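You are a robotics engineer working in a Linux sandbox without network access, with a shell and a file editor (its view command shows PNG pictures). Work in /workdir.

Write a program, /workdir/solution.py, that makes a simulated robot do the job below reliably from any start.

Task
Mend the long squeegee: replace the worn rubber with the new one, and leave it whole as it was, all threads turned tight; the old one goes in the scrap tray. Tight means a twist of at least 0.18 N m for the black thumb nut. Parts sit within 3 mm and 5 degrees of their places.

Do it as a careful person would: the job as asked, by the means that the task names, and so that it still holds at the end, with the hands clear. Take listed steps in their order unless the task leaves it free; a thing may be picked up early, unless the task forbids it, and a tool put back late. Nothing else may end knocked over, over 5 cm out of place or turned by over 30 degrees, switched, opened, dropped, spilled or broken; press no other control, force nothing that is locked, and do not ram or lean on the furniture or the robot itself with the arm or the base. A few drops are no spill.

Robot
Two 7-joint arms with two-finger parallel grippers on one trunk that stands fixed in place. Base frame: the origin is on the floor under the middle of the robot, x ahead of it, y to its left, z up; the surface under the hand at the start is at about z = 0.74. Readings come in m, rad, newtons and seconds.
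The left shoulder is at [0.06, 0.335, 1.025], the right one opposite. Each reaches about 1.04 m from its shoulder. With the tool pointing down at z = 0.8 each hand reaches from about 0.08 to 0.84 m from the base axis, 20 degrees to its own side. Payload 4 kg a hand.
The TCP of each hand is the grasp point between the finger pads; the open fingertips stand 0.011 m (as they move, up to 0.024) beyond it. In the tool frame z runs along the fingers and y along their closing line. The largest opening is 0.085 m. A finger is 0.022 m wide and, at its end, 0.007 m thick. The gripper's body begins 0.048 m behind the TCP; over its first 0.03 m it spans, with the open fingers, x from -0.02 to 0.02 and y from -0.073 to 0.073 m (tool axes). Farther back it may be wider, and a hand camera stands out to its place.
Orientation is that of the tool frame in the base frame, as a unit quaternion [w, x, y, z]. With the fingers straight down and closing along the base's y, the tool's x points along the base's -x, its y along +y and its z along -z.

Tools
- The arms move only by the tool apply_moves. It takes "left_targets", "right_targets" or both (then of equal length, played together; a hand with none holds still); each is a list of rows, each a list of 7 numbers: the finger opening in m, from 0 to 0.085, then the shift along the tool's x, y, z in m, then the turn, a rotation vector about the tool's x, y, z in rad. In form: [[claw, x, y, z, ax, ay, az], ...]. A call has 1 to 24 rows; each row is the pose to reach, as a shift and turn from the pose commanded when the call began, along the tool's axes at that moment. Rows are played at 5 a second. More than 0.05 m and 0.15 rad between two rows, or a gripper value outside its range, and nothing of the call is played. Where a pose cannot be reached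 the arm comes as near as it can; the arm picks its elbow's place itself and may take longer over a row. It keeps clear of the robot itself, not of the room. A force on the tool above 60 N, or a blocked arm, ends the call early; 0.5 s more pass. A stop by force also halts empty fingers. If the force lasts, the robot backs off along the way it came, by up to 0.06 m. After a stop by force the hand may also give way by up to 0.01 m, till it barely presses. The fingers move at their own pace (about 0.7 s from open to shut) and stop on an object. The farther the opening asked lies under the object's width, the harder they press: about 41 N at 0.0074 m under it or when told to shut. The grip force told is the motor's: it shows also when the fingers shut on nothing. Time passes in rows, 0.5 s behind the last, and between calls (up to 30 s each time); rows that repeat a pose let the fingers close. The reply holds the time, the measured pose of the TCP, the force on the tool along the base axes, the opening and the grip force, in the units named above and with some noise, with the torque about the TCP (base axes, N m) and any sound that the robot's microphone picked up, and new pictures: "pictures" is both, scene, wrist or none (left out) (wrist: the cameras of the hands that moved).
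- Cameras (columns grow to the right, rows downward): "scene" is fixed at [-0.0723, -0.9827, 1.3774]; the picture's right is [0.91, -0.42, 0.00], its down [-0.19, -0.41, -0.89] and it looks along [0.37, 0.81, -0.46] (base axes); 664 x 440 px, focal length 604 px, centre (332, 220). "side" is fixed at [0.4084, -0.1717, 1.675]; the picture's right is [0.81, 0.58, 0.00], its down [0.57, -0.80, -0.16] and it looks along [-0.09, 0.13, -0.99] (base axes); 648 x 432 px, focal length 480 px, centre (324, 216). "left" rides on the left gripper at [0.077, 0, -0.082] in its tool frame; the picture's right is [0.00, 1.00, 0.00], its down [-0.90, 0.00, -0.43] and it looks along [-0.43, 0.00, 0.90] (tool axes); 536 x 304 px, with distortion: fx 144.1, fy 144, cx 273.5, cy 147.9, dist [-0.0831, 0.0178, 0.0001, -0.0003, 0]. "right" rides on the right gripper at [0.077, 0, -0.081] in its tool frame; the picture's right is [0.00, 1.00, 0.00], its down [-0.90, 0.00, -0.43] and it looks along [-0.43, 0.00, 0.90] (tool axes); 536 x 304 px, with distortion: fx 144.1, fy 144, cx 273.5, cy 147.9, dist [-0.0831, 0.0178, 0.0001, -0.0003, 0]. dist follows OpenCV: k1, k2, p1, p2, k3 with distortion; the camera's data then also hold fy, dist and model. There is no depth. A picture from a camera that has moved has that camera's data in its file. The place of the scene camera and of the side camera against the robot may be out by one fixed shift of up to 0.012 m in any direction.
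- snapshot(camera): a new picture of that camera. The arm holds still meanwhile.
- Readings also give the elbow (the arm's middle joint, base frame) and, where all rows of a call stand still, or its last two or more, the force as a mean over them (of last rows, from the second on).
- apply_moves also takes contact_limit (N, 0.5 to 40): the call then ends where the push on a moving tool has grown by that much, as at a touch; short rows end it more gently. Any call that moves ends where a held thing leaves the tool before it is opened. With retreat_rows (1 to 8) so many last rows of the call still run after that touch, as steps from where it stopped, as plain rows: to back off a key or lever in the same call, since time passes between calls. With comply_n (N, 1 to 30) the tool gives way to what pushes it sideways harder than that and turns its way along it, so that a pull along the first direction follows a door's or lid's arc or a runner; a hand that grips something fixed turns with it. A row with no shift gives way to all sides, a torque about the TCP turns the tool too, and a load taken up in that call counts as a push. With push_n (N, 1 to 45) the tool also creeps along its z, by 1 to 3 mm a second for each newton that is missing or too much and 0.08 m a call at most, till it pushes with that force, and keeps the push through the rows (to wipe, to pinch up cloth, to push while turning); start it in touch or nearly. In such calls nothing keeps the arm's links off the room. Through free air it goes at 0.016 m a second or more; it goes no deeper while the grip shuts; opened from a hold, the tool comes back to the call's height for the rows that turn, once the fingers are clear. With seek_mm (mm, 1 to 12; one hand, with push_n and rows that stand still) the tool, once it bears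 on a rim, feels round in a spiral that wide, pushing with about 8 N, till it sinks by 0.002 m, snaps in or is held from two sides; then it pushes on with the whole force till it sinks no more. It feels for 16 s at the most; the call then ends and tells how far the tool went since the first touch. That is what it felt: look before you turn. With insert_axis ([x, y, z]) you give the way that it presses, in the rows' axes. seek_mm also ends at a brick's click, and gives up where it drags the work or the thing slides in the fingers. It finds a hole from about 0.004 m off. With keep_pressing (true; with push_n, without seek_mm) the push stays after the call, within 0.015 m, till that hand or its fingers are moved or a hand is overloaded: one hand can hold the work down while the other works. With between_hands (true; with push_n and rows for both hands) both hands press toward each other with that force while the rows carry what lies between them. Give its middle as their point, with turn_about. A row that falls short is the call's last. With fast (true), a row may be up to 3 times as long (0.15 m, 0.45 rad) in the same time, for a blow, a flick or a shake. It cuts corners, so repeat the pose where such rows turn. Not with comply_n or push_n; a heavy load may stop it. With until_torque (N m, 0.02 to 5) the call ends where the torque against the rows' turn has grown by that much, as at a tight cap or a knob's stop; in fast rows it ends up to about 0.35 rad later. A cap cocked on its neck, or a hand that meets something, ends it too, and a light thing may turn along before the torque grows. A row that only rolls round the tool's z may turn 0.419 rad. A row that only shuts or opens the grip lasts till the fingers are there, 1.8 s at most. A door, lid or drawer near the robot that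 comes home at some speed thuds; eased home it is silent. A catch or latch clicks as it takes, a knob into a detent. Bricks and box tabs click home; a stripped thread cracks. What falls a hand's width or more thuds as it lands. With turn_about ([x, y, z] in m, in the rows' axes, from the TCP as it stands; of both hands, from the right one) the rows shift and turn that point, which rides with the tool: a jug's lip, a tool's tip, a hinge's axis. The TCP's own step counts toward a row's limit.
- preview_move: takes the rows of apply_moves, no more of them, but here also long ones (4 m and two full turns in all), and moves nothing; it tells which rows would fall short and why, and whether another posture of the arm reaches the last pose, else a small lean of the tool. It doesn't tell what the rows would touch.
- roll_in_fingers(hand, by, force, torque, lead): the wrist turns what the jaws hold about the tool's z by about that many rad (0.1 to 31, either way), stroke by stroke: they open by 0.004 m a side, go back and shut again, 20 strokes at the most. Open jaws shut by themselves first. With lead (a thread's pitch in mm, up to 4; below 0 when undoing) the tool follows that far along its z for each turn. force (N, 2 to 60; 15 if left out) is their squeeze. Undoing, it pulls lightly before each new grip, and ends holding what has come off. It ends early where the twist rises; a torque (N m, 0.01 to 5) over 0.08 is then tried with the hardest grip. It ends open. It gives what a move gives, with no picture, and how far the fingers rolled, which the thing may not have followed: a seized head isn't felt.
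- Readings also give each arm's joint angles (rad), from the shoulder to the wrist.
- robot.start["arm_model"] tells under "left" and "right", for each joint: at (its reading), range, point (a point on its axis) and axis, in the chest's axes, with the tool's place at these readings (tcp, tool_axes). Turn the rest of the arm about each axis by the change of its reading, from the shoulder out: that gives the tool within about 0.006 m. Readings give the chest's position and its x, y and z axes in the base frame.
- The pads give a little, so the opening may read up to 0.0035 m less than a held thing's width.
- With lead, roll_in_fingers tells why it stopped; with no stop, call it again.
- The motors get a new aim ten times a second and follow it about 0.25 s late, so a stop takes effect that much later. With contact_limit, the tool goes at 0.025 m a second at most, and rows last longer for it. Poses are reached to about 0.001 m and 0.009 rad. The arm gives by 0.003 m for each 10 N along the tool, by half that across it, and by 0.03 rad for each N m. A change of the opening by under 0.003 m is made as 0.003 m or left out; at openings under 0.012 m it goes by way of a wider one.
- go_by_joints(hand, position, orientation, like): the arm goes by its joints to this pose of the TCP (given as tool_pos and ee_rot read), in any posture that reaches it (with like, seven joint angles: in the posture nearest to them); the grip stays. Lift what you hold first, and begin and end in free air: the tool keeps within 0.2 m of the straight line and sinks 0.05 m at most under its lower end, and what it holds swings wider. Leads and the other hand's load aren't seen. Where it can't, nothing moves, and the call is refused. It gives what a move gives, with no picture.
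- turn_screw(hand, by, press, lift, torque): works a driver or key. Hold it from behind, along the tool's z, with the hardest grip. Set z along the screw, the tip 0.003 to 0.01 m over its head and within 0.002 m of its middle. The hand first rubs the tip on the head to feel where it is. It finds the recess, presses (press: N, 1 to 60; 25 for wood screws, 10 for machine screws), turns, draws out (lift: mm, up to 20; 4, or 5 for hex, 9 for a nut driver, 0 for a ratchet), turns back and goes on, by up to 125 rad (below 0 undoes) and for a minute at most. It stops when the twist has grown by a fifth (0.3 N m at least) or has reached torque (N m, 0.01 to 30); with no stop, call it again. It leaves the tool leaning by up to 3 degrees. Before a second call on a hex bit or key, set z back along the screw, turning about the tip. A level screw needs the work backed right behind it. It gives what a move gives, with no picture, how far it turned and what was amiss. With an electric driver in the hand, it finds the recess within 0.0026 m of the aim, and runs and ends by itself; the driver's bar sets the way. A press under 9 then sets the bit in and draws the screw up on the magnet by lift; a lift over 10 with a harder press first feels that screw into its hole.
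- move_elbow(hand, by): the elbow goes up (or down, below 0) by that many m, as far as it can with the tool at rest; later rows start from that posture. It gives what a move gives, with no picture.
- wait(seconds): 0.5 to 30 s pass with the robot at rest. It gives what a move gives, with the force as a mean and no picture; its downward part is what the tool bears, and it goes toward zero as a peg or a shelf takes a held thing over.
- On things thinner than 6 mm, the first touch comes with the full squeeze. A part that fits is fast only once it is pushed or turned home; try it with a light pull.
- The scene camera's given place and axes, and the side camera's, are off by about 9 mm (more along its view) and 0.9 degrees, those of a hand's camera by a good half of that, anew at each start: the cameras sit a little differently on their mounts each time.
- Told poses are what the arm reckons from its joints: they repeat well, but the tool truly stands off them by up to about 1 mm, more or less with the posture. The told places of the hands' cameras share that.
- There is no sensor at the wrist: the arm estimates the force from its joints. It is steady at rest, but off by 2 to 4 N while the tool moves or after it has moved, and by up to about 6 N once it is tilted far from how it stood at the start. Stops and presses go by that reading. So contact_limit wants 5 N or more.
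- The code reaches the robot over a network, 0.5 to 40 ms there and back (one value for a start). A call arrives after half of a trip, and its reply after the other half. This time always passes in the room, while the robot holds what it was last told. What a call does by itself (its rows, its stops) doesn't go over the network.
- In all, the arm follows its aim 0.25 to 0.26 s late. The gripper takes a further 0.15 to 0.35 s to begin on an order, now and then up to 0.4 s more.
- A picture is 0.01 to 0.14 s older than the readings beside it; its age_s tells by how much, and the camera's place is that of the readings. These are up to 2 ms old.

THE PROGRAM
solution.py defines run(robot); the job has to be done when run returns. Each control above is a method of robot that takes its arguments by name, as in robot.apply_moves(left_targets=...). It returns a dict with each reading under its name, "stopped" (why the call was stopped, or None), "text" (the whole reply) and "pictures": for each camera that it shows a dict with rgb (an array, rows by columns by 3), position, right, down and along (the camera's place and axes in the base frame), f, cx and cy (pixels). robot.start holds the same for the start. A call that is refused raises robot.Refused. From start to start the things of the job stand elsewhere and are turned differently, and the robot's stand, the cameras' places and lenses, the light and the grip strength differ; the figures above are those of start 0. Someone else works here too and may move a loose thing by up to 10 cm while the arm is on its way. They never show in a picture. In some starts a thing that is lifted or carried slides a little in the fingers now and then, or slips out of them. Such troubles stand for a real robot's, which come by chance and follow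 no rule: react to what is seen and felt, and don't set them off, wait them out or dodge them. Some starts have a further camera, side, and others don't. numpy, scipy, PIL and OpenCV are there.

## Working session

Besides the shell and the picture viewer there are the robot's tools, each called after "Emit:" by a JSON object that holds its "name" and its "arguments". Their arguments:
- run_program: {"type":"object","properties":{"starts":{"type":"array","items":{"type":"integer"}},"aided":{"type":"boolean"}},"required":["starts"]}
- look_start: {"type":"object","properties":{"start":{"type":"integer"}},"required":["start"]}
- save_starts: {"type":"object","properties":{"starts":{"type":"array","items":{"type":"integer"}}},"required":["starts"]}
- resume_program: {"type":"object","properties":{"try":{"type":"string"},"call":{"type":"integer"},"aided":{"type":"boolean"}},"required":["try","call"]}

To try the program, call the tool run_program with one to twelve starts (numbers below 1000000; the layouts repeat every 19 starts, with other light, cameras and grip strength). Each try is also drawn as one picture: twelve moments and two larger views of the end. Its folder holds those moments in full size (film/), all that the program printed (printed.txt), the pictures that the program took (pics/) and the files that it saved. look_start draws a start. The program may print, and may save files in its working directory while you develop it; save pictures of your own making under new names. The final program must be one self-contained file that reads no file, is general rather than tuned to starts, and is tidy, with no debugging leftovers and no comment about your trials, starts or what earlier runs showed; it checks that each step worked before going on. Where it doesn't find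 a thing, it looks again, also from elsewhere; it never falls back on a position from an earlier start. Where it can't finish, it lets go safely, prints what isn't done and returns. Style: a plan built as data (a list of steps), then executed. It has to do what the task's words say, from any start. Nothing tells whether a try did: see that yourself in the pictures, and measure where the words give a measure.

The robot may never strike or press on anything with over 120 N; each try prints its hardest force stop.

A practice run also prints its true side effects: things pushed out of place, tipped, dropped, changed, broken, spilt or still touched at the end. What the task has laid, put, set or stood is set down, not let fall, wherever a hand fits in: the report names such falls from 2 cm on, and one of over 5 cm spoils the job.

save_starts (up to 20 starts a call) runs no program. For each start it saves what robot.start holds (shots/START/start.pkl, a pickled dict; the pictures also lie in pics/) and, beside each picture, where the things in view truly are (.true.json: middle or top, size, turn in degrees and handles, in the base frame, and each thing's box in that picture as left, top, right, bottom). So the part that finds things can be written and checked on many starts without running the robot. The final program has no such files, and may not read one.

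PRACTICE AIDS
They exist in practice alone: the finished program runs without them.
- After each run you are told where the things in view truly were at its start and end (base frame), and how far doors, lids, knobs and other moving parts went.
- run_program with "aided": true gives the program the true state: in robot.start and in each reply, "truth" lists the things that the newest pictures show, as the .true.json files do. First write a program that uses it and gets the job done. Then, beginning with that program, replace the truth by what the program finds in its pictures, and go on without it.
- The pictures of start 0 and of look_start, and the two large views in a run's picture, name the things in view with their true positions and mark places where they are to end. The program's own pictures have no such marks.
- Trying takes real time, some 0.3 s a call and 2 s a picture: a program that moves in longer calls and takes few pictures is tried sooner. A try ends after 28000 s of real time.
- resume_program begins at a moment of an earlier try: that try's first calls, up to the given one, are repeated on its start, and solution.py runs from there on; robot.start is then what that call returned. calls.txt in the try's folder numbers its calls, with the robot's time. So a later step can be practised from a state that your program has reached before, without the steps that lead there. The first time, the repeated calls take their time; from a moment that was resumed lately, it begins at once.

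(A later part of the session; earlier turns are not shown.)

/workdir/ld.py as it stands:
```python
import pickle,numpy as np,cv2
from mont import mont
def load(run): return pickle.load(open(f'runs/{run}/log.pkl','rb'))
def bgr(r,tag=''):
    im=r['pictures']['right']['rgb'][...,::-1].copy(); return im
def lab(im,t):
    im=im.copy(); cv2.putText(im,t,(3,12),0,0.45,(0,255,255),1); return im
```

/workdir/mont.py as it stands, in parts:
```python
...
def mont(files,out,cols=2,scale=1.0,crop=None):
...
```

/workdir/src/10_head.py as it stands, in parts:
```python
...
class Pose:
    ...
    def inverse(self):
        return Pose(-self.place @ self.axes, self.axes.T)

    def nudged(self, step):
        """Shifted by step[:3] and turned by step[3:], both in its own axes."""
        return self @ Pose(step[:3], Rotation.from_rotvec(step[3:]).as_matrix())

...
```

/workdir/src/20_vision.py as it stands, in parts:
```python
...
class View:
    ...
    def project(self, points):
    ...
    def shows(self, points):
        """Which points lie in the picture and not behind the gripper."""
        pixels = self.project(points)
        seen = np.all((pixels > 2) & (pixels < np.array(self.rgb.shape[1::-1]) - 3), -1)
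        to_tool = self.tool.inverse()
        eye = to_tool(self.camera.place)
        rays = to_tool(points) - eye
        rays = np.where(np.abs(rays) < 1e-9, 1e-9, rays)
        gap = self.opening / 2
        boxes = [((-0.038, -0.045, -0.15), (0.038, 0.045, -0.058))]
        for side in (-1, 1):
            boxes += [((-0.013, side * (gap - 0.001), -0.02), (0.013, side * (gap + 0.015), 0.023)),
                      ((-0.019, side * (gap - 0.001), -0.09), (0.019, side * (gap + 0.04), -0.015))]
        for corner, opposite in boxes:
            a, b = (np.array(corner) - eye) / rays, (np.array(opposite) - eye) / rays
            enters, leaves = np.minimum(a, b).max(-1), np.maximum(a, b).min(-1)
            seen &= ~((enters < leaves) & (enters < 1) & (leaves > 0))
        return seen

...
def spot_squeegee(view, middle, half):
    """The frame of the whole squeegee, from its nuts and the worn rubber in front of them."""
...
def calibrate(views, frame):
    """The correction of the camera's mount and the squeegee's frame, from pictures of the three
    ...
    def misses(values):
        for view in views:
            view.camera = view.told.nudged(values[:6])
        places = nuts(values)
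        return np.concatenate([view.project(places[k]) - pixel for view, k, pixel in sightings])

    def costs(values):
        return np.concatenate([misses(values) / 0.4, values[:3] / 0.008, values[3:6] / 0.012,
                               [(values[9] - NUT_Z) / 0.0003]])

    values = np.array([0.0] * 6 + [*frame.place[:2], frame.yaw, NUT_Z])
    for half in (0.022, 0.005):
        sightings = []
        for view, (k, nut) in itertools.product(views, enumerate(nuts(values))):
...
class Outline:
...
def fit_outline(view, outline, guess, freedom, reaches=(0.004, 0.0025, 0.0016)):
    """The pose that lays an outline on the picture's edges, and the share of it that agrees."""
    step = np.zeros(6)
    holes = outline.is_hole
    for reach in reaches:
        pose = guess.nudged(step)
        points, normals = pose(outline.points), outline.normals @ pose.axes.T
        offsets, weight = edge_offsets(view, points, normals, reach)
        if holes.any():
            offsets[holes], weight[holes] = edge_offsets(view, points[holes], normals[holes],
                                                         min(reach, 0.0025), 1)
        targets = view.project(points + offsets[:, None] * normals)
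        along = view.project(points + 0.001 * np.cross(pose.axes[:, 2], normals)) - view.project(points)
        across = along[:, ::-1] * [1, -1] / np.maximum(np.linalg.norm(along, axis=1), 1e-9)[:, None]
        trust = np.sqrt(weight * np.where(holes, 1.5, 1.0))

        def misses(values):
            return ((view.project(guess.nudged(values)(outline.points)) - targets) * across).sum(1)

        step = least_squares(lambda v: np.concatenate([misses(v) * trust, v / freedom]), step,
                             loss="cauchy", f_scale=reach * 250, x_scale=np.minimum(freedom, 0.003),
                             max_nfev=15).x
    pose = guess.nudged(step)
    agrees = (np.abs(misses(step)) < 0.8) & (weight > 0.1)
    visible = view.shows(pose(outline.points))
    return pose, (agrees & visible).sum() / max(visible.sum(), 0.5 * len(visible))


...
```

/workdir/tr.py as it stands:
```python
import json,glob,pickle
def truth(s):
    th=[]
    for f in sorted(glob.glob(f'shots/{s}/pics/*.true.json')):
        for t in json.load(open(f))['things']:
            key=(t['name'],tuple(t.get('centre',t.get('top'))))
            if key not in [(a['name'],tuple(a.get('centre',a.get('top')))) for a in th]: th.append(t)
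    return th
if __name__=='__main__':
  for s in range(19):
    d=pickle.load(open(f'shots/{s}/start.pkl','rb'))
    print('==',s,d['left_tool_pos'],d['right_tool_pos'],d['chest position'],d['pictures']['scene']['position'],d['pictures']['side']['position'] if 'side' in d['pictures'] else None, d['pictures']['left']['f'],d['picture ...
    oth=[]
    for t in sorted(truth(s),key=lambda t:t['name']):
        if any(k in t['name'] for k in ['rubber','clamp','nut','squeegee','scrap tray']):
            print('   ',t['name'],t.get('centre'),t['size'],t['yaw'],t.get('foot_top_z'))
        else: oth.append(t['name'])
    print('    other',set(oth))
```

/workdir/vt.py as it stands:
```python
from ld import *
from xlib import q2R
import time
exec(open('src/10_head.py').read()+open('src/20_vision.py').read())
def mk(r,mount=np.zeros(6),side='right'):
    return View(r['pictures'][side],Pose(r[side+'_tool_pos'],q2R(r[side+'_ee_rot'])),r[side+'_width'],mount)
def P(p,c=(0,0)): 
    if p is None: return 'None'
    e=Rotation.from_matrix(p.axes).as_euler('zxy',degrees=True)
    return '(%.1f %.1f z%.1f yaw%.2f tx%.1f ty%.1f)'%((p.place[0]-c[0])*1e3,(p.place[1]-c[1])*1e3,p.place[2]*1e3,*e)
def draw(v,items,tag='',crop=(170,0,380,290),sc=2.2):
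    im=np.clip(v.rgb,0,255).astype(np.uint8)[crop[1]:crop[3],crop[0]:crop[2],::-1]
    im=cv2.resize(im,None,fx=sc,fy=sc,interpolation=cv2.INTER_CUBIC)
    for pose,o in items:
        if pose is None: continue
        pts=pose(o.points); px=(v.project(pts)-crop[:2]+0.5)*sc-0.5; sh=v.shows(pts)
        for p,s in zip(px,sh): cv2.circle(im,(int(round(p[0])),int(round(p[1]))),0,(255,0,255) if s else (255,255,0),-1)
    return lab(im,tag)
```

View /workdir/v/a.png

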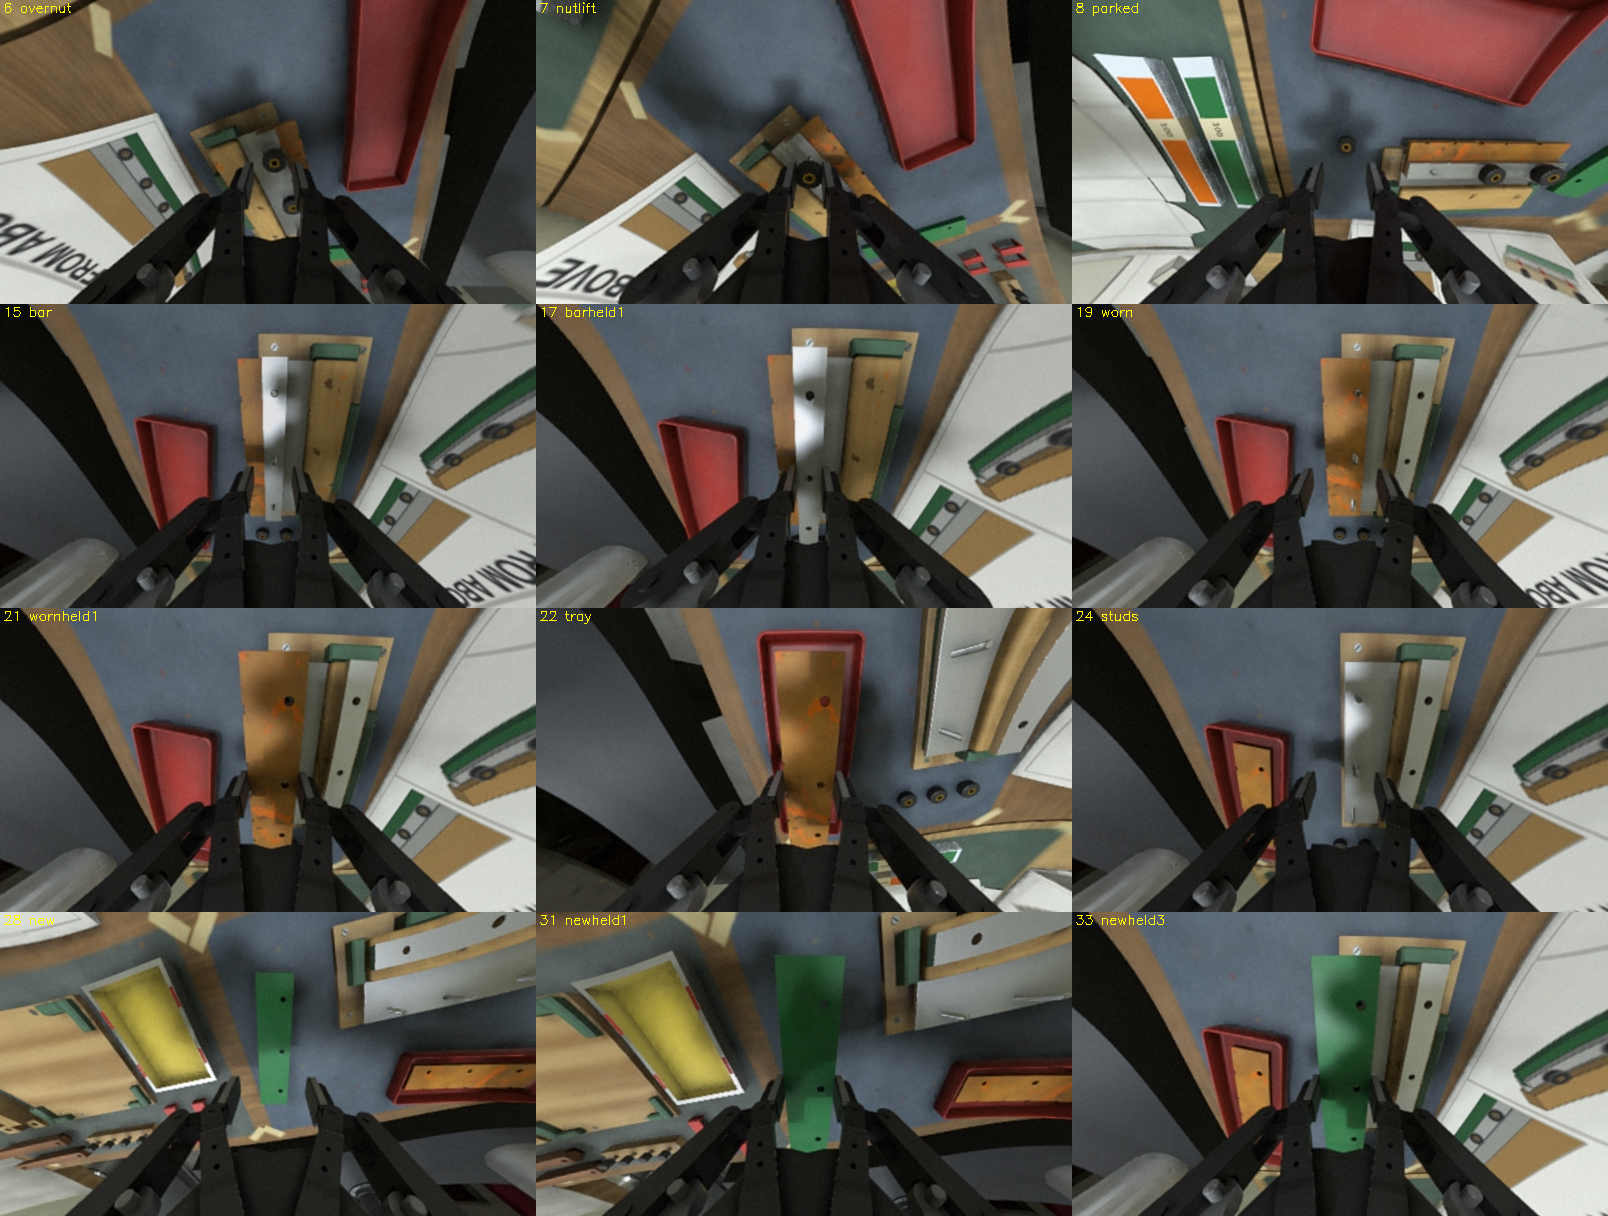

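```bash
cd /workdir && python3 - <<'EOF'
import re
s=open('src/20_vision.py').read()
old=s[s.index("        boxes = [((-0.038"):s.index("        for corner, opposite in boxes:")]
new='''        boxes = [((-0.02, -0.045, -0.15), (0.025, 0.045, -0.048))]
        for side in (-1, 1):
            boxes += [((-0.012, side * gap, -0.02), (0.012, side * (gap + 0.009), 0.022)),
                      ((-0.012, side * (gap + 0.001), -0.06), (0.014, side * (gap + 0.016), -0.012)),
                      ((-0.02, side * (gap + 0.008), -0.09), (0.02, side * (gap + 0.03), -0.028))]
'''
s=s.replace(old,new)
open('src/20_vision.py','w').write(s)
EOF
cat > t5.py <<'EOF'
from vt import *
ims=[]
for s in (16,5):
    L=load(f'007_start{s}'); v=mk(L[0][1])
    f=spot_squeegee(v,[0.47,0,0],0.3)
    m,f,miss=calibrate([mk(r) for t,r in L[1:6]],f)
    for i in (0,7,17,33):
        v=mk(L[i][1],m)
        h,w=v.rgb.shape[:2]
        uv=np.stack(np.meshgrid(np.arange(w),np.arange(h)),-1).reshape(-1,1,2).astype(np.float64)
        K=np.array([[v.focal[0],0,v.centre[0]],[0,v.focal[1],v.centre[1]],[0,0,1]])
        n=cv2.undistortPoints(uv,K,v.dist).reshape(h,w,2)
        pts=v.camera(np.concatenate([n,np.ones((h,w,1))],-1)*0.3)
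        sh=v.shows(pts).astype(np.uint8)
        im=np.clip((v.rgb/255)**0.6*255,0,255).astype(np.uint8)[...,::-1].copy()
        im=cv2.resize(im,None,fx=2,fy=2); sh=cv2.resize(sh,None,fx=2,fy=2,interpolation=0)
        cs=cv2.findContours(sh,cv2.RETR_LIST,cv2.CHAIN_APPROX_NONE)[0]
        cv2.drawContours(im,cs,-1,(255,0,255),1)
        ims.append(lab(im[240:,160:930],f'{s} {i} w={v.opening}'))
mont(ims,'v/a.png',2)
EOF
python3 t5.py
```

```text
(no output)
```

View /workdir/v/a.png

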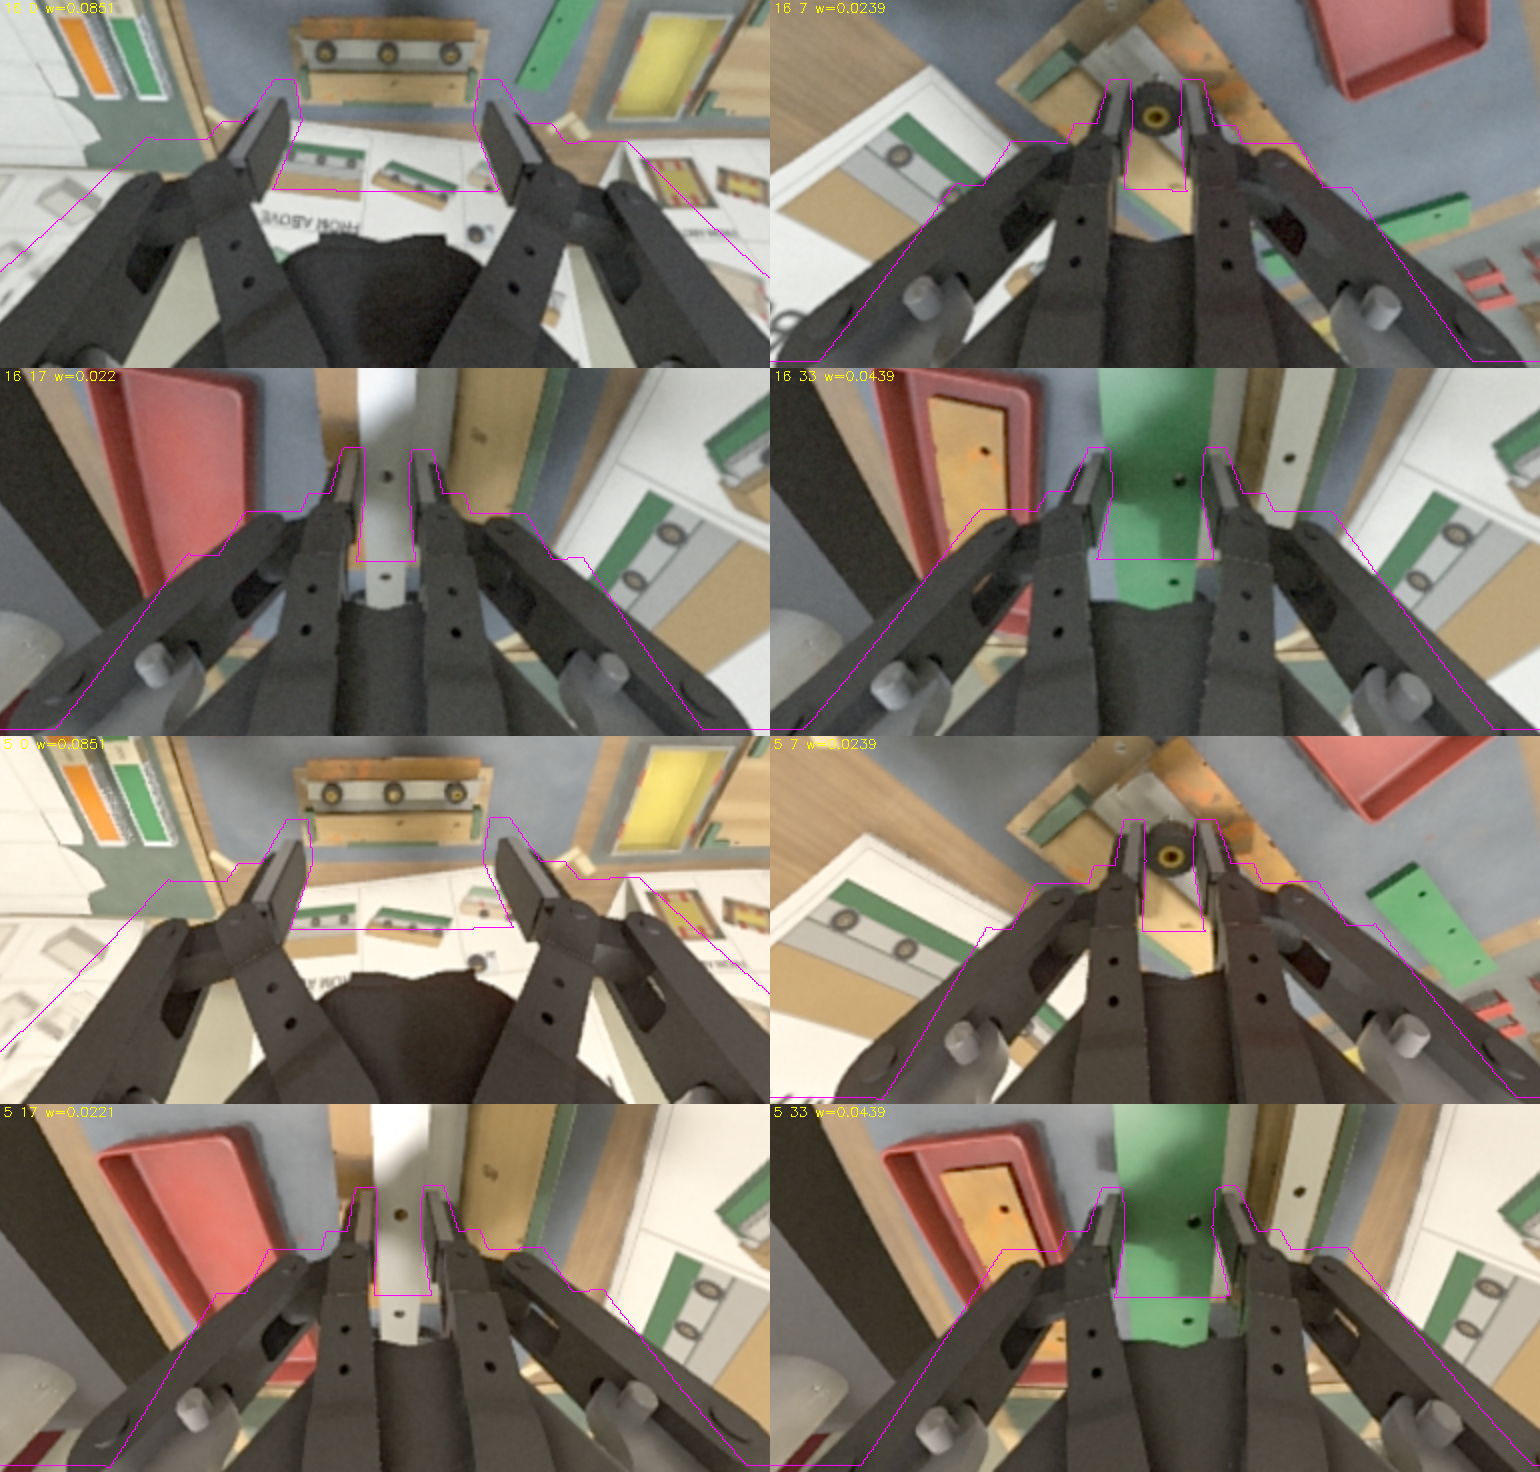

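```bash
cd /workdir && cat > t6.py <<'EOF'
from vt import *
np.set_printoptions(precision=4,suppress=True)
for s in (0,16,5,9,14):
    L=load(f'007_start{s}'); v=mk(L[0][1])
    f=spot_squeegee(v,[0.47,0,0],0.3)
    m,f,miss=calibrate([mk(r) for t,r in L[1:6]],f)
    for i in (0,17):
        v=mk(L[i][1],m); T=v.tool.inverse()
        print(s,i,T(v.told.place),T(v.camera.place),(T@v.camera).axes[:,2],v.focal,v.centre, v.project(v.tool([0.025,0,-0.048])), v.project(v.tool([0.0,0,0])))
EOF
python3 t6.py; sed -n 28,52p src/20_vision.py
```

```text
0 0 [ 0.077   0.0002 -0.082 ] [ 0.0782 -0.     -0.0828] [-0.4382  0.0057  0.8988] [144.1 144. ] [273.5 147.9] [272.8825 231.5176] [272.7832 192.6076]
0 17 [ 0.0767  0.0002 -0.0822] [ 0.078  -0.     -0.0829] [-0.4384  0.0046  0.8988] [144.1 144. ] [273.5 147.9] [272.9361 230.8012] [272.8859 192.2227]
16 0 [ 0.077   0.0004 -0.0819] [ 0.0787  0.0015 -0.0907] [-0.4382 -0.0081  0.8988] [144.1 144. ] [273.5 147.9] [271.0431 215.3385] [272.7082 186.1261]
16 17 [ 0.0774  0.     -0.0818] [ 0.0792  0.0011 -0.0906] [-0.4382 -0.0064  0.8988] [144.1 144. ] [273.5 147.9] [271.5234 216.2226] [272.8497 186.6352]
5 0 [ 0.077   0.0005 -0.0817] [ 0.0802 -0.0056 -0.0918] [-0.4328  0.0037  0.9015] [144.1 144. ] [273.5 147.9] [285.5927 216.5932] [279.871  187.5858]
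5 17 [ 0.0769  0.0002 -0.0822] [ 0.0801 -0.0058 -0.0922] [-0.4323  0.0032  0.9017] [144.1 144. ] [273.5 147.9] [286.0554 215.6962] [280.1708 187.2144]
9 0 [ 0.077   0.0002 -0.0823] [ 0.074   0.0007 -0.0835] [-0.4331 -0.0085  0.9013] [144.1 144. ] [273.5 147.9] [272.6815 223.8994] [273.7017 188.5423]
9 17 [ 0.077   0.0003 -0.0817] [ 0.074   0.0008 -0.083 ] [-0.4348 -0.0091  0.9005] [144.1 144. ] [273.5 147.9] [272.2984 224.8943] [273.5517 188.7689]
14 0 [ 0.0773  0.0001 -0.0818] [ 0.0742  0.0037 -0.0763] [-0.4291  0.0067  0.9032] [144.1 144. ] [273.5 147.9] [259.6894 243.8123] [266.3712 196.3239]
14 17 [ 0.0769  0.0002 -0.0818] [ 0.0738  0.0038 -0.0763] [-0.4296  0.0063  0.903 ] [144.1 144. ] [273.5 147.9] [259.3573 243.0153] [266.2563 195.8115]
        """The picture's colours at a grid of points in the room."""
        pixels = self.project(points).astype(np.float32)
        return cv2.remap(self.rgb, pixels[..., 0], pixels[..., 1], cv2.INTER_CUBIC,
                         borderMode=cv2.BORDER_REPLICATE)

    def shows(self, points):
        """Which points lie in the picture and not behind the gripper."""
        pixels = self.project(points)
        seen = np.all((pixels > 2) & (pixels < np.array(self.rgb.shape[1::-1]) - 3), -1)
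        to_tool = self.tool.inverse()
        eye = to_tool(self.camera.place)
        rays = to_tool(points) - eye
        rays = np.where(np.abs(rays) < 1e-9, 1e-9, rays)
        gap = self.opening / 2
        boxes = [((-0.02, -0.045, -0.15), (0.025, 0.045, -0.048))]
        for side in (-1, 1):
            boxes += [((-0.012, side * gap, -0.02), (0.012, side * (gap + 0.009), 0.022)),
                      ((-0.012, side * (gap + 0.001), -0.06), (0.014, side * (gap + 0.016), -0.012)),
                      ((-0.02, side * (gap + 0.008), -0.09), (0.02, side * (gap + 0.03), -0.028))]
        for corner, opposite in boxes:
            a, b = (np.array(corner) - eye) / rays, (np.array(opposite) - eye) / rays
            enters, leaves = np.minimum(a, b).max(-1), np.maximum(a, b).min(-1)
            seen &= ~((enters < leaves) & (enters < 1) & (leaves > 0))
        return seen
```

```bash
cd /workdir && sed -i 's/for s in (16,5):/for s in (0,9,14,16):/; s/for i in (0,7,17,33):/for i in (0,33):/' t5.py && python3 t5.py
```

```text
(no output)
```

View /workdir/v/a.png

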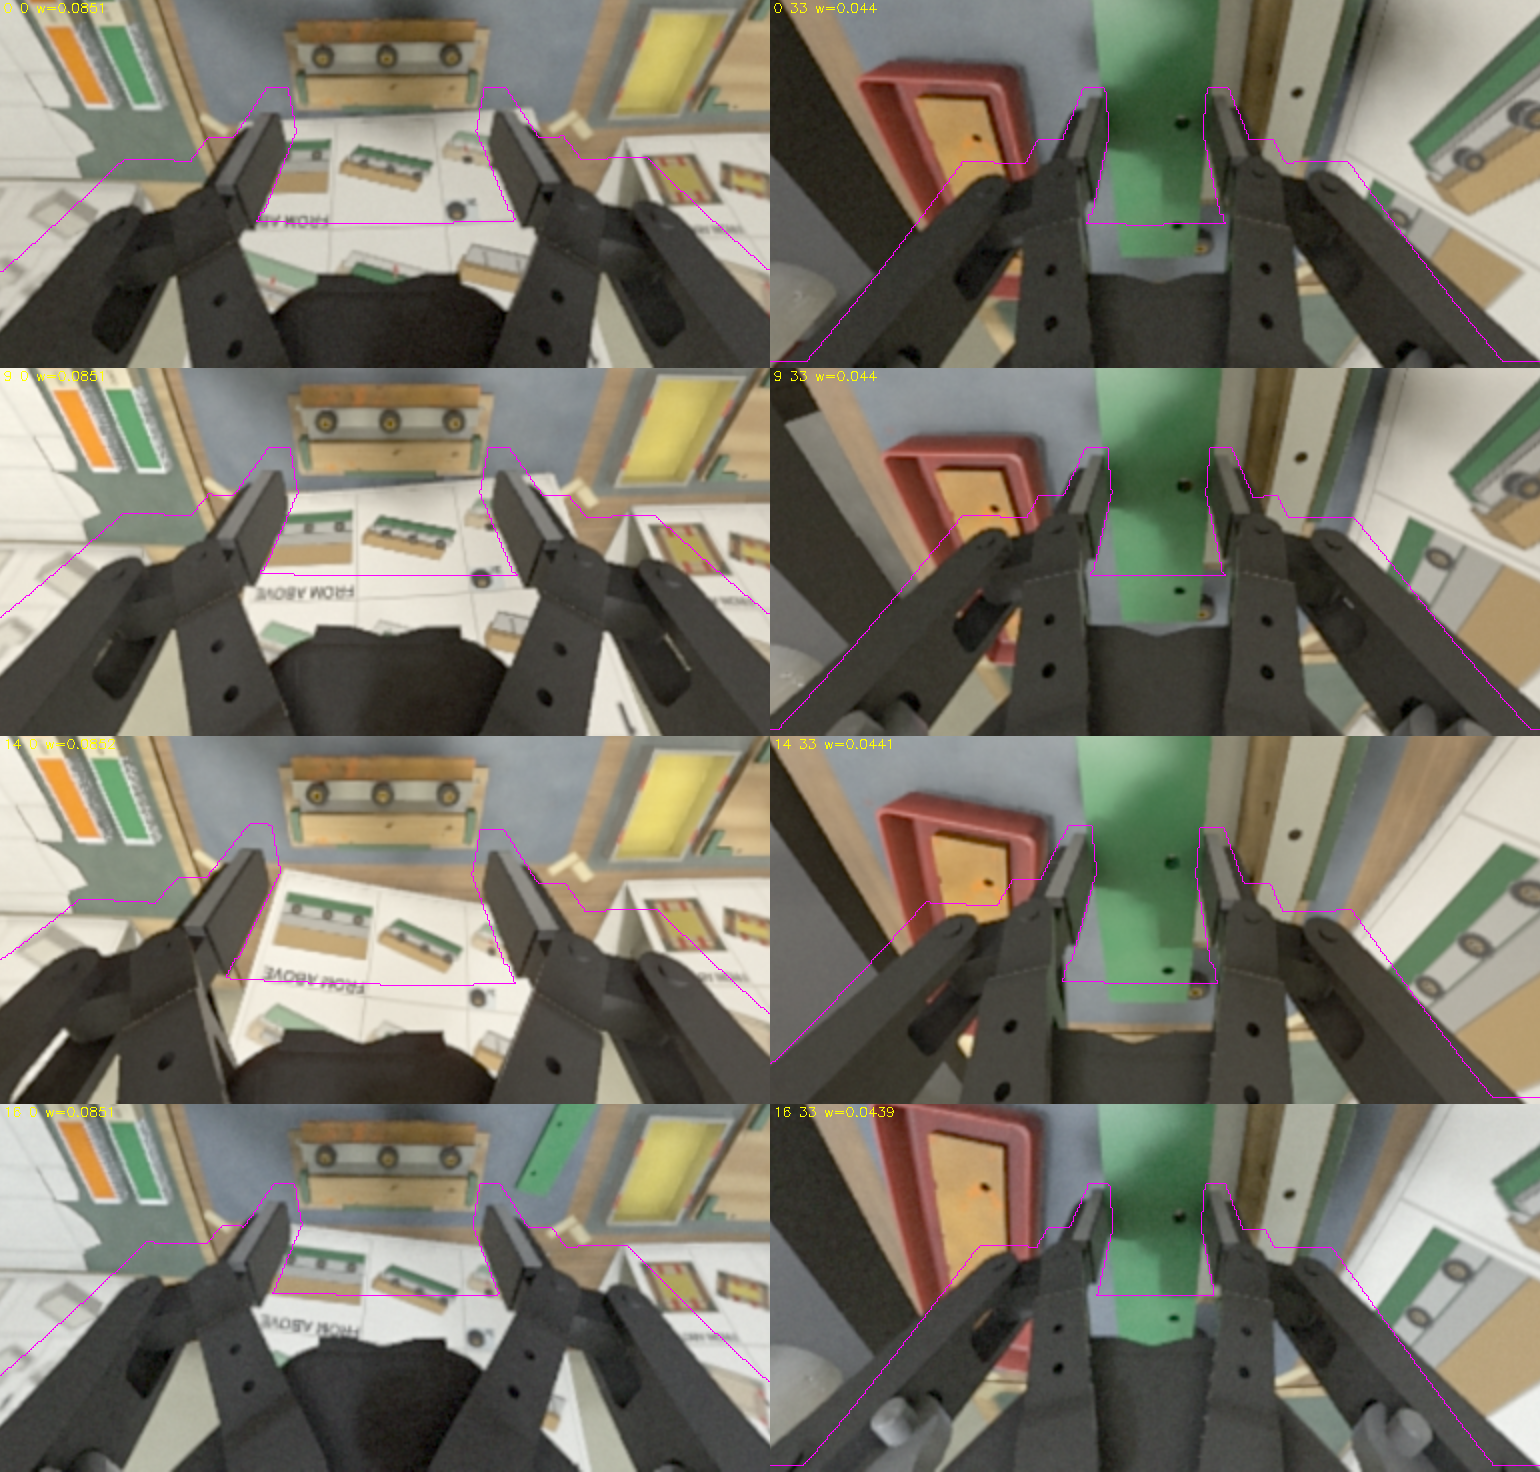

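```bash
cd /workdir && python3 - <<'EOF'
s=open('src/20_vision.py').read()
s=s.replace("(0.025, 0.045, -0.048))]","(0.025, 0.045, -0.056))]")
old=s[s.index("        step = least_squares(lambda v: np.concatenate([misses(v) * trust"):s.index("    pose = guess.nudged(step)\n    agrees")]
new='''        def costs(values):
            scaled = misses(values) / (reach * 250)
            tamed = np.sign(scaled) * np.sqrt(np.log1p(scaled ** 2)) * reach * 250
            return np.concatenate([tamed * trust, values / freedom])

        step = least_squares(costs, step, x_scale=np.minimum(freedom, 0.003), max_nfev=15).x
'''
s=s.replace(old,new)
open('src/20_vision.py','w').write(s)
EOF
python3 t3.py; ls runs/007_start0; head -c 2500 runs/007_start0/calls.txt; nproc
```

```text
== 0 (-1.2 0.4 z0.0 yaw0.39 tx0.0 ty0.0)
   bar (-0.9 0.1 z779.0 yaw0.29 tx-0.0 ty0.0) 0.99
   barheld1 (0.1 0.6 z800.2 yaw0.24 tx-0.0 ty0.0) 0.84
   worn (-0.6 0.0 z771.0 yaw0.27 tx-0.0 ty-0.0) 0.99
   wornheld1 (0.2 -0.9 z797.7 yaw0.26 tx-1.7 ty-0.0) 0.83
   plate (-2.6 0.5 z762.0 yaw-1.36 tx0.0 ty0.0) 0.76
   plate2 (-0.8 0.0 z762.0 yaw0.35 tx0.0 ty-0.0) 1.0
   newheld3 (-0.0 1.1 z798.7 yaw-0.12 tx-2.3 ty-0.0) [[0.47, -0.06, 0.797]]
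   nuts in hand [array([1. , 0.3, 9. ]), array([0.2, 0.1, 9. ]), array([0.1, 0.2, 9. ])]
== 14 (0.0 0.2 z0.0 yaw0.79 tx0.0 ty0.0)
   bar (0.5 -0.3 z779.0 yaw0.77 tx0.0 ty0.0) 0.99
   barheld1 (0.5 -0.7 z799.4 yaw0.64 tx0.0 ty0.0) 0.85
   worn (-0.2 -0.2 z771.0 yaw0.64 tx-0.0 ty0.0) 0.99
   wornheld1 (-0.1 -0.2 z798.4 yaw0.76 tx-1.5 ty-0.1) 0.76
   plate (-1.5 0.3 z762.0 yaw-0.84 tx0.0 ty-0.0) 0.83
   plate2 (0.2 0.2 z762.0 yaw0.81 tx-0.0 ty-0.0) 1.0
   newheld3 (0.2 1.6 z799.0 yaw0.54 tx-1.9 ty-0.1) [[0.419, 0.09, 0.797]]
   nuts in hand [array([0.8, 0.6, 9. ]), array([-0.2,  0.4,  9. ]), array([-0.1,  0.1,  9. ])]
== 16 (-0.6 0.4 z0.0 yaw-0.46 tx0.0 ty0.0)
   bar (-0.1 0.2 z779.0 yaw-0.42 tx-0.0 ty-0.0) 1.0
   barheld1 (-0.3 0.6 z798.3 yaw-0.49 tx-0.1 ty0.0) 0.85
   worn (-0.5 0.3 z771.0 yaw-0.41 tx0.0 ty-0.0) 1.0
   wornheld1 (-0.1 -0.3 z799.4 yaw-0.55 tx-1.6 ty-0.0) 0.77
   plate (-2.6 0.0 z762.0 yaw-2.14 tx-0.0 ty-0.0) 0.78
   plate2 (-0.7 -0.0 z762.0 yaw-0.33 tx0.0 ty-0.0) 1.0
   newheld3 (0.6 0.5 z798.2 yaw-0.68 tx-2.1 ty-0.0) [[0.471, -0.06, 0.796]]
   nuts in hand [array([1.1, 0.1, 9. ]), array([ 1.1, -0.7,  9. ]), array([ 1.2, -0.2,  9. ])]
== 9 (0.6 -0.0 z0.0 yaw0.37 tx0.0 ty0.0)
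   bar (0.6 0.0 z779.0 yaw0.80 tx0.0 ty0.0) 1.0
   barheld1 (0.7 -1.1 z798.6 yaw0.54 tx-0.1 ty-0.0) 0.88
   worn (0.5 -0.1 z771.0 yaw0.63 tx0.0 ty-0.0) 0.99
   wornheld1 (-0.1 -0.8 z798.3 yaw0.65 tx-1.3 ty-0.0) 0.7
   plate (0.5 -0.6 z762.0 yaw0.56 tx0.0 ty0.0) 1.0
   plate2 (0.2 -0.2 z762.0 yaw0.49 tx0.0 ty-0.0) 1.0
   newheld3 (0.0 0.5 z798.2 yaw0.40 tx-0.9 ty-0.0) [[0.519, -0.011, 0.798]]
   nuts in hand [array([0.1, 0.2, 9. ]), array([0.5, 0.4, 9. ]), array([-0.5, -0. ,  9. ])]
== 5 (0.1 1.3 z0.0 yaw0.76 tx0.0 ty0.0)
   bar (0.4 0.7 z779.0 yaw1.12 tx-0.0 ty-0.0) 0.98
   barheld1 (0.4 1.0 z798.4 yaw0.72 tx-0.3 ty-0.1) 0.83
   worn (0.7 0.8 z771.0 yaw0.45 tx0.0 ty-0.0) 0.99
   wornheld1 (-0.5 0.3 z798.9 yaw0.27 tx-1.6 ty-0.0) 0.79
   plate (-2.1 1.1 z762.0 yaw-1.10 tx0.0 ty0.0) 0.86
   plate2 (-0.3 0.8 z762.0 yaw0.79 tx-0.0 ty-0.0) 1.0
   newheld3 (0.4 -2.4 z798.6 yaw0.69 tx-2.3 ty-0.0) [[0.469, -0.063, 0.796]]
   nuts in hand [array([0.9, 0.2, 9. ]), array([0.8, 0.3, 9. ]), array([0.5, 0.3, 9. ])]
calls.txt
film
film.png
log.pkl
pics
printed.txt
solution.py
1 3.8 s apply_moves
2 5.5 s apply_moves
3 7.2 s apply_moves
4 10.3 s apply_moves
5 13.4 s apply_moves
6 16.5 s apply_moves
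7 17.9 s apply_moves
8 19.2 s apply_moves
9 20.1 s apply_moves
10 26.6 s apply_moves
11 31.5 s apply_moves
12 37.7 s apply_moves
13 42.7 s apply_moves
14 49.1 s apply_moves
15 54.1 s apply_moves
16 60.6 s apply_moves
17 65.7 s apply_moves
18 72.3 s apply_moves
19 77.4 s apply_moves
20 83.8 s apply_moves
21 88.8 s apply_moves
22 94.9 s apply_moves
23 95.8 s apply_moves
24 97.8 s apply_moves
25 98.7 s apply_moves
26 101.0 s apply_moves
27 102.3 s apply_moves
28 103.4 s apply_moves
29 107.8 s apply_moves
30 112.1 s apply_moves
31 113.0 s apply_moves
32 120.1 s apply_moves
33 125.3 s apply_moves
34 131.9 s apply_moves
35 137.1 s apply_moves
36 143.6 s apply_moves
37 148.8 s apply_moves
38 155.4 s apply_moves
39 160.5 s apply_moves
40 167.0 s apply_moves
41 172.2 s apply_moves
42 178.4 s apply_moves
43 183.7 s apply_moves
44 189.6 s apply_moves
45 190.5 s apply_moves
46 192.4 s apply_moves
47 193.3 s apply_moves
48 195.4 s apply_moves
49 196.5 s apply_moves
50 197.6 s apply_moves
51 201.9 s apply_moves
52 206.2 s apply_moves
53 207.1 s apply_moves
54 214.5 s apply_moves
55 219.7 s apply_moves
56 226.1 s apply_moves
57 231.5 s apply_moves
58 238.0 s apply_moves
59 243.4 s apply_moves
60 249.8 s apply_moves
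61 255.2 s apply_moves
62 261.6 s apply_moves
63 266.9 s apply_moves
64 273.3 s apply_moves
65 278.8 s apply_moves
66 284.6 s apply_moves
67 285.6 s apply_moves
68 287.5 s apply_moves
69 288.4 s apply_moves
70 290.7 s apply_moves
71 291.8 s apply_moves
72 292.9 s apply_moves
73 292.9 s snapshot
74 296.1 s apply_moves
75 297.0 s apply_moves
76 298.1 s apply_moves
77 299.0 s apply_moves
78 300.9 s apply_moves
79 301.8 s apply_moves
80 301.8 s snapshot
81 302.9 s apply_moves
82 306.1 s apply_moves
83 307.3 s apply_moves
84 308.0 s apply_moves
85 309.2 s apply_moves
86 309.2 s snapshot
87 311.8 s apply_moves
88 313.4 s apply_moves
89 314.3 s apply_moves
90 317.0 s apply_moves
91 317.9 s apply_moves
92 317.9 s snapshot
93 317.9 s snapshot
94 319.7 s apply_moves
95 320.7 s apply_moves
96 322.6 s apply_moves
97 323.7 s apply_moves
98 324.9 s apply_moves
99 326.6 s apply_moves
100 327.5 s apply_moves
101 330.6 s apply_moves
102 331.7 s apply_moves
103 331.8 s snapshot
104 331.8 s snapshot
105 334.7 s apply_moves
106 336.8 s apply_moves
107 336.8 s snapshot
108 337.9 s apply_moves
109 340.2 s apply_moves
110 341.8 s apply_moves
111 342.7 s apply_mo2
```

```bash
cd /workdir && python3 - <<'EOF'
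import pickle,numpy as np
from tr import truth
for s in range(19):
    d=pickle.load(open(f'shots/{s}/start.pkl','rb'))
    tall=[(t['name'][:18],np.round(t.get('centre',t.get('top')),2).tolist(),np.round(t['size'],2).tolist(),t['foot_top_z'][1]) for t in truth(s) if t.get('foot_top_z') and t['foot_top_z'][1]>0.83 and t['foot_top_z'][1]<2]
    print(s,np.round(d['left_tool_pos'],2),np.round(d['right_tool_pos'],2),np.round(d['right_joint angles'],1),np.round(d['left_joint angles'],1), d['right_ee_rot'])
    if s in(0,5,14): print('     ',tall)
print([ (j['range']) for j in d['arm_model']['right']['joints']] if isinstance(d['arm_model']['right'],dict) and 'joints' in d['arm_model']['right'] else d['arm_model']['right'])
EOF
```

```text
0 [0.53 0.12 1.  ] [ 0.49 -0.23  1.  ] [-0.4  0.6 -1.   1.5  0.5  1.3  2.5] [ 0.1  0.6 -0.6  1.3  0.3  1.3  2.5] [-0.001, 0.0, 1.0, 0.0]
      [('squeegee leaflet', [0.69, -0.06, 0.87], [0.42, 0.19, 0.26], 1.005)]
1 [0.51 0.2  0.99] [ 0.4  -0.22  1.09] [-0.6  0.3 -1.3  1.6  0.3  1.5  2.5] [-0.1  0.5 -0.7  1.5  0.3  1.3  2.6] [0.0, -0.001, 1.0, 0.0]
2 [0.45 0.08 1.05] [ 0.5  -0.35  1.07] [ 0.7  0.5  1.2  1.4 -0.4  1.5 -2.6] [ 0.3  0.4 -0.4  1.3  0.2  1.4  2.4] [0.001, -0.001, 1.0, 0.0]
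3 [0.45 0.11 1.09] [ 0.41 -0.36  1.08] [ 2.  -0.6  1.3  1.7  0.6  1.6  2.5] [ 0.2  0.4 -0.4  1.3  0.1  1.5  2.5] [0.0, -0.001, 1.0, 0.001]
4 [0.48 0.24 1.06] [ 0.49 -0.23  1.07] [-0.4  0.5 -1.1  1.4  0.5  1.5  2.5] [-0.1  0.3 -0.4  1.4  0.1  1.4  2.8] [0.0, 0.0, 1.0, 0.0]
5 [0.43 0.16 1.05] [ 0.47 -0.27  1.07] [-0.6  0.6 -1.3  1.5  0.6  1.5  2.5] [-0.1  0.3 -0.6  1.5  0.2  1.4  2.5] [0.002, -0.001, 1.0, 0.001]
      []
6 [0.44 0.13 1.08] [ 0.48 -0.25  1.07] [-0.6  0.6 -1.4  1.4  0.6  1.6  2.4] [ 0.2  0.3 -0.5  1.4  0.1  1.5  2.5] [0.0, 0.0, 1.0, 0.001]
7 [0.44 0.15 1.1 ] [ 0.51 -0.19  1.05] [-0.2  0.5 -0.9  1.3  0.4  1.5  2.5] [ 0.1  0.3 -0.5  1.4  0.1  1.5  2.6] [-0.001, 0.002, 1.0, 0.001]
8 [0.51 0.19 1.  ] [ 0.48 -0.25  1.01] [-0.5  0.6 -1.2  1.6  0.6  1.4  2.4] [-0.1  0.5 -0.7  1.5  0.3  1.3  2.6] [0.0, 0.0, 1.0, 0.0]
9 [0.44 0.13 1.06] [ 0.5  -0.22  1.03] [-0.4  0.6 -1.1  1.4  0.5  1.4  2.4] [ 0.1  0.3 -0.5  1.4  0.2  1.4  2.5] [0.001, -0.001, 1.0, 0.0]
10 [0.43 0.15 1.07] [ 0.42 -0.2   1.07] [-0.3  0.3 -0.9  1.6  0.2  1.4  2.6] [-0.3  0.4 -1.1  1.5  0.4  1.5  2.4] [0.001, 0.0, 1.0, 0.001]
11 [0.43 0.16 1.1 ] [ 0.51 -0.29  1.03] [-0.6  0.6 -1.1  1.5  0.5  1.4  2.6] [-0.   0.3 -0.6  1.4  0.2  1.5  2.6] [0.0, -0.001, 1.0, 0.001]
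12 [0.49 0.24 1.01] [ 0.48 -0.26  1.07] [-0.6  0.6 -1.4  1.4  0.6  1.6  2.4] [-0.2  0.4 -0.5  1.5  0.2  1.3  2.7] [0.001, 0.001, 1.0, 0.0]
13 [0.52 0.14 0.99] [ 0.45 -0.31  1.05] [-0.8  0.6 -1.5  1.6  0.6  1.5  2.4] [ 0.   0.6 -0.6  1.4  0.3  1.3  2.5] [0.0, -0.001, 1.0, -0.001]
14 [0.45 0.37 1.03] [ 0.37 -0.05  1.09] [ 0.6  0.3 -0.1  1.4  0.   1.5  2.4] [ 0.6  0.3  0.9  1.7 -0.2  1.3 -2.8] [0.0, 0.0, 1.0, 0.0]
      []
15 [0.43 0.16 1.1 ] [ 0.47 -0.28  1.09] [-0.7  0.5 -1.3  1.4  0.5  1.6  2.5] [-0.   0.3 -0.6  1.4  0.2  1.5  2.6] [0.001, 0.0, 1.0, 0.0]
16 [0.53 0.14 1.  ] [ 0.54 -0.31  1.  ] [-0.6  0.7 -1.1  1.4  0.6  1.4  2.6] [ 0.   0.6 -0.7  1.3  0.4  1.3  2.5] [0.0, -0.002, 1.0, 0.0]
17 [0.53 0.14 1.01] [ 0.54 -0.32  1.  ] [-0.6  0.7 -1.1  1.4  0.6  1.4  2.6] [ 0.   0.6 -0.7  1.3  0.4  1.4  2.5] [0.001, 0.0, 1.0, 0.0]
18 [0.44 0.13 1.07] [ 0.42 -0.2   1.08] [-0.5  0.4 -1.2  1.6  0.4  1.5  2.4] [ 0.1  0.3 -0.5  1.4  0.2  1.4  2.5] [0.001, 0.0, 1.0, 0.0]
{'at': [-0.52203, 0.38711, -1.24669, 1.5509, 0.36826, 1.46782, 2.40035], 'range': [[-3.05433, 3.05433], [-2.19911, 2.19911], [-3.05433, 3.05433], [0.03491, 2.53073], [-3.05433, 3.05433], [-2.04204, 2.04204], [-3.05433, 3.05433]], 'point': [[0.06, -0.33, -0.1284], [0.0573, -0.3347, 0.0], [0.123, -0.3798, 0.1948], [0.188, -0.4149, 0.3919], [0.3373, -0.2705, 0.373], [0.415, -0.1993, 0.3622], [0.415, -0.1991, 0.1947]], 'axis': [[0.0, 0.0, 1.0], [0.4987, 0.8668, 0.0], [-0.3273, 0.1883, -0.926], [-0.6021, 0.7138, 0.3579], [-0.7347, -0.6707, 0.1017], [-0.6743, 0.7385, -0.0003], [-0.001, -0.0005, 1.0]], 'slides': [False, False, False, False, False, False, False], 'tcp': [0.4152, -0.199, 0.0527], 'tool_axes': [[-1.0, 0.0012, -0.001], [0.0012, 1.0, 0.0005], [0.001, 0.0005, -1.0]]}
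```

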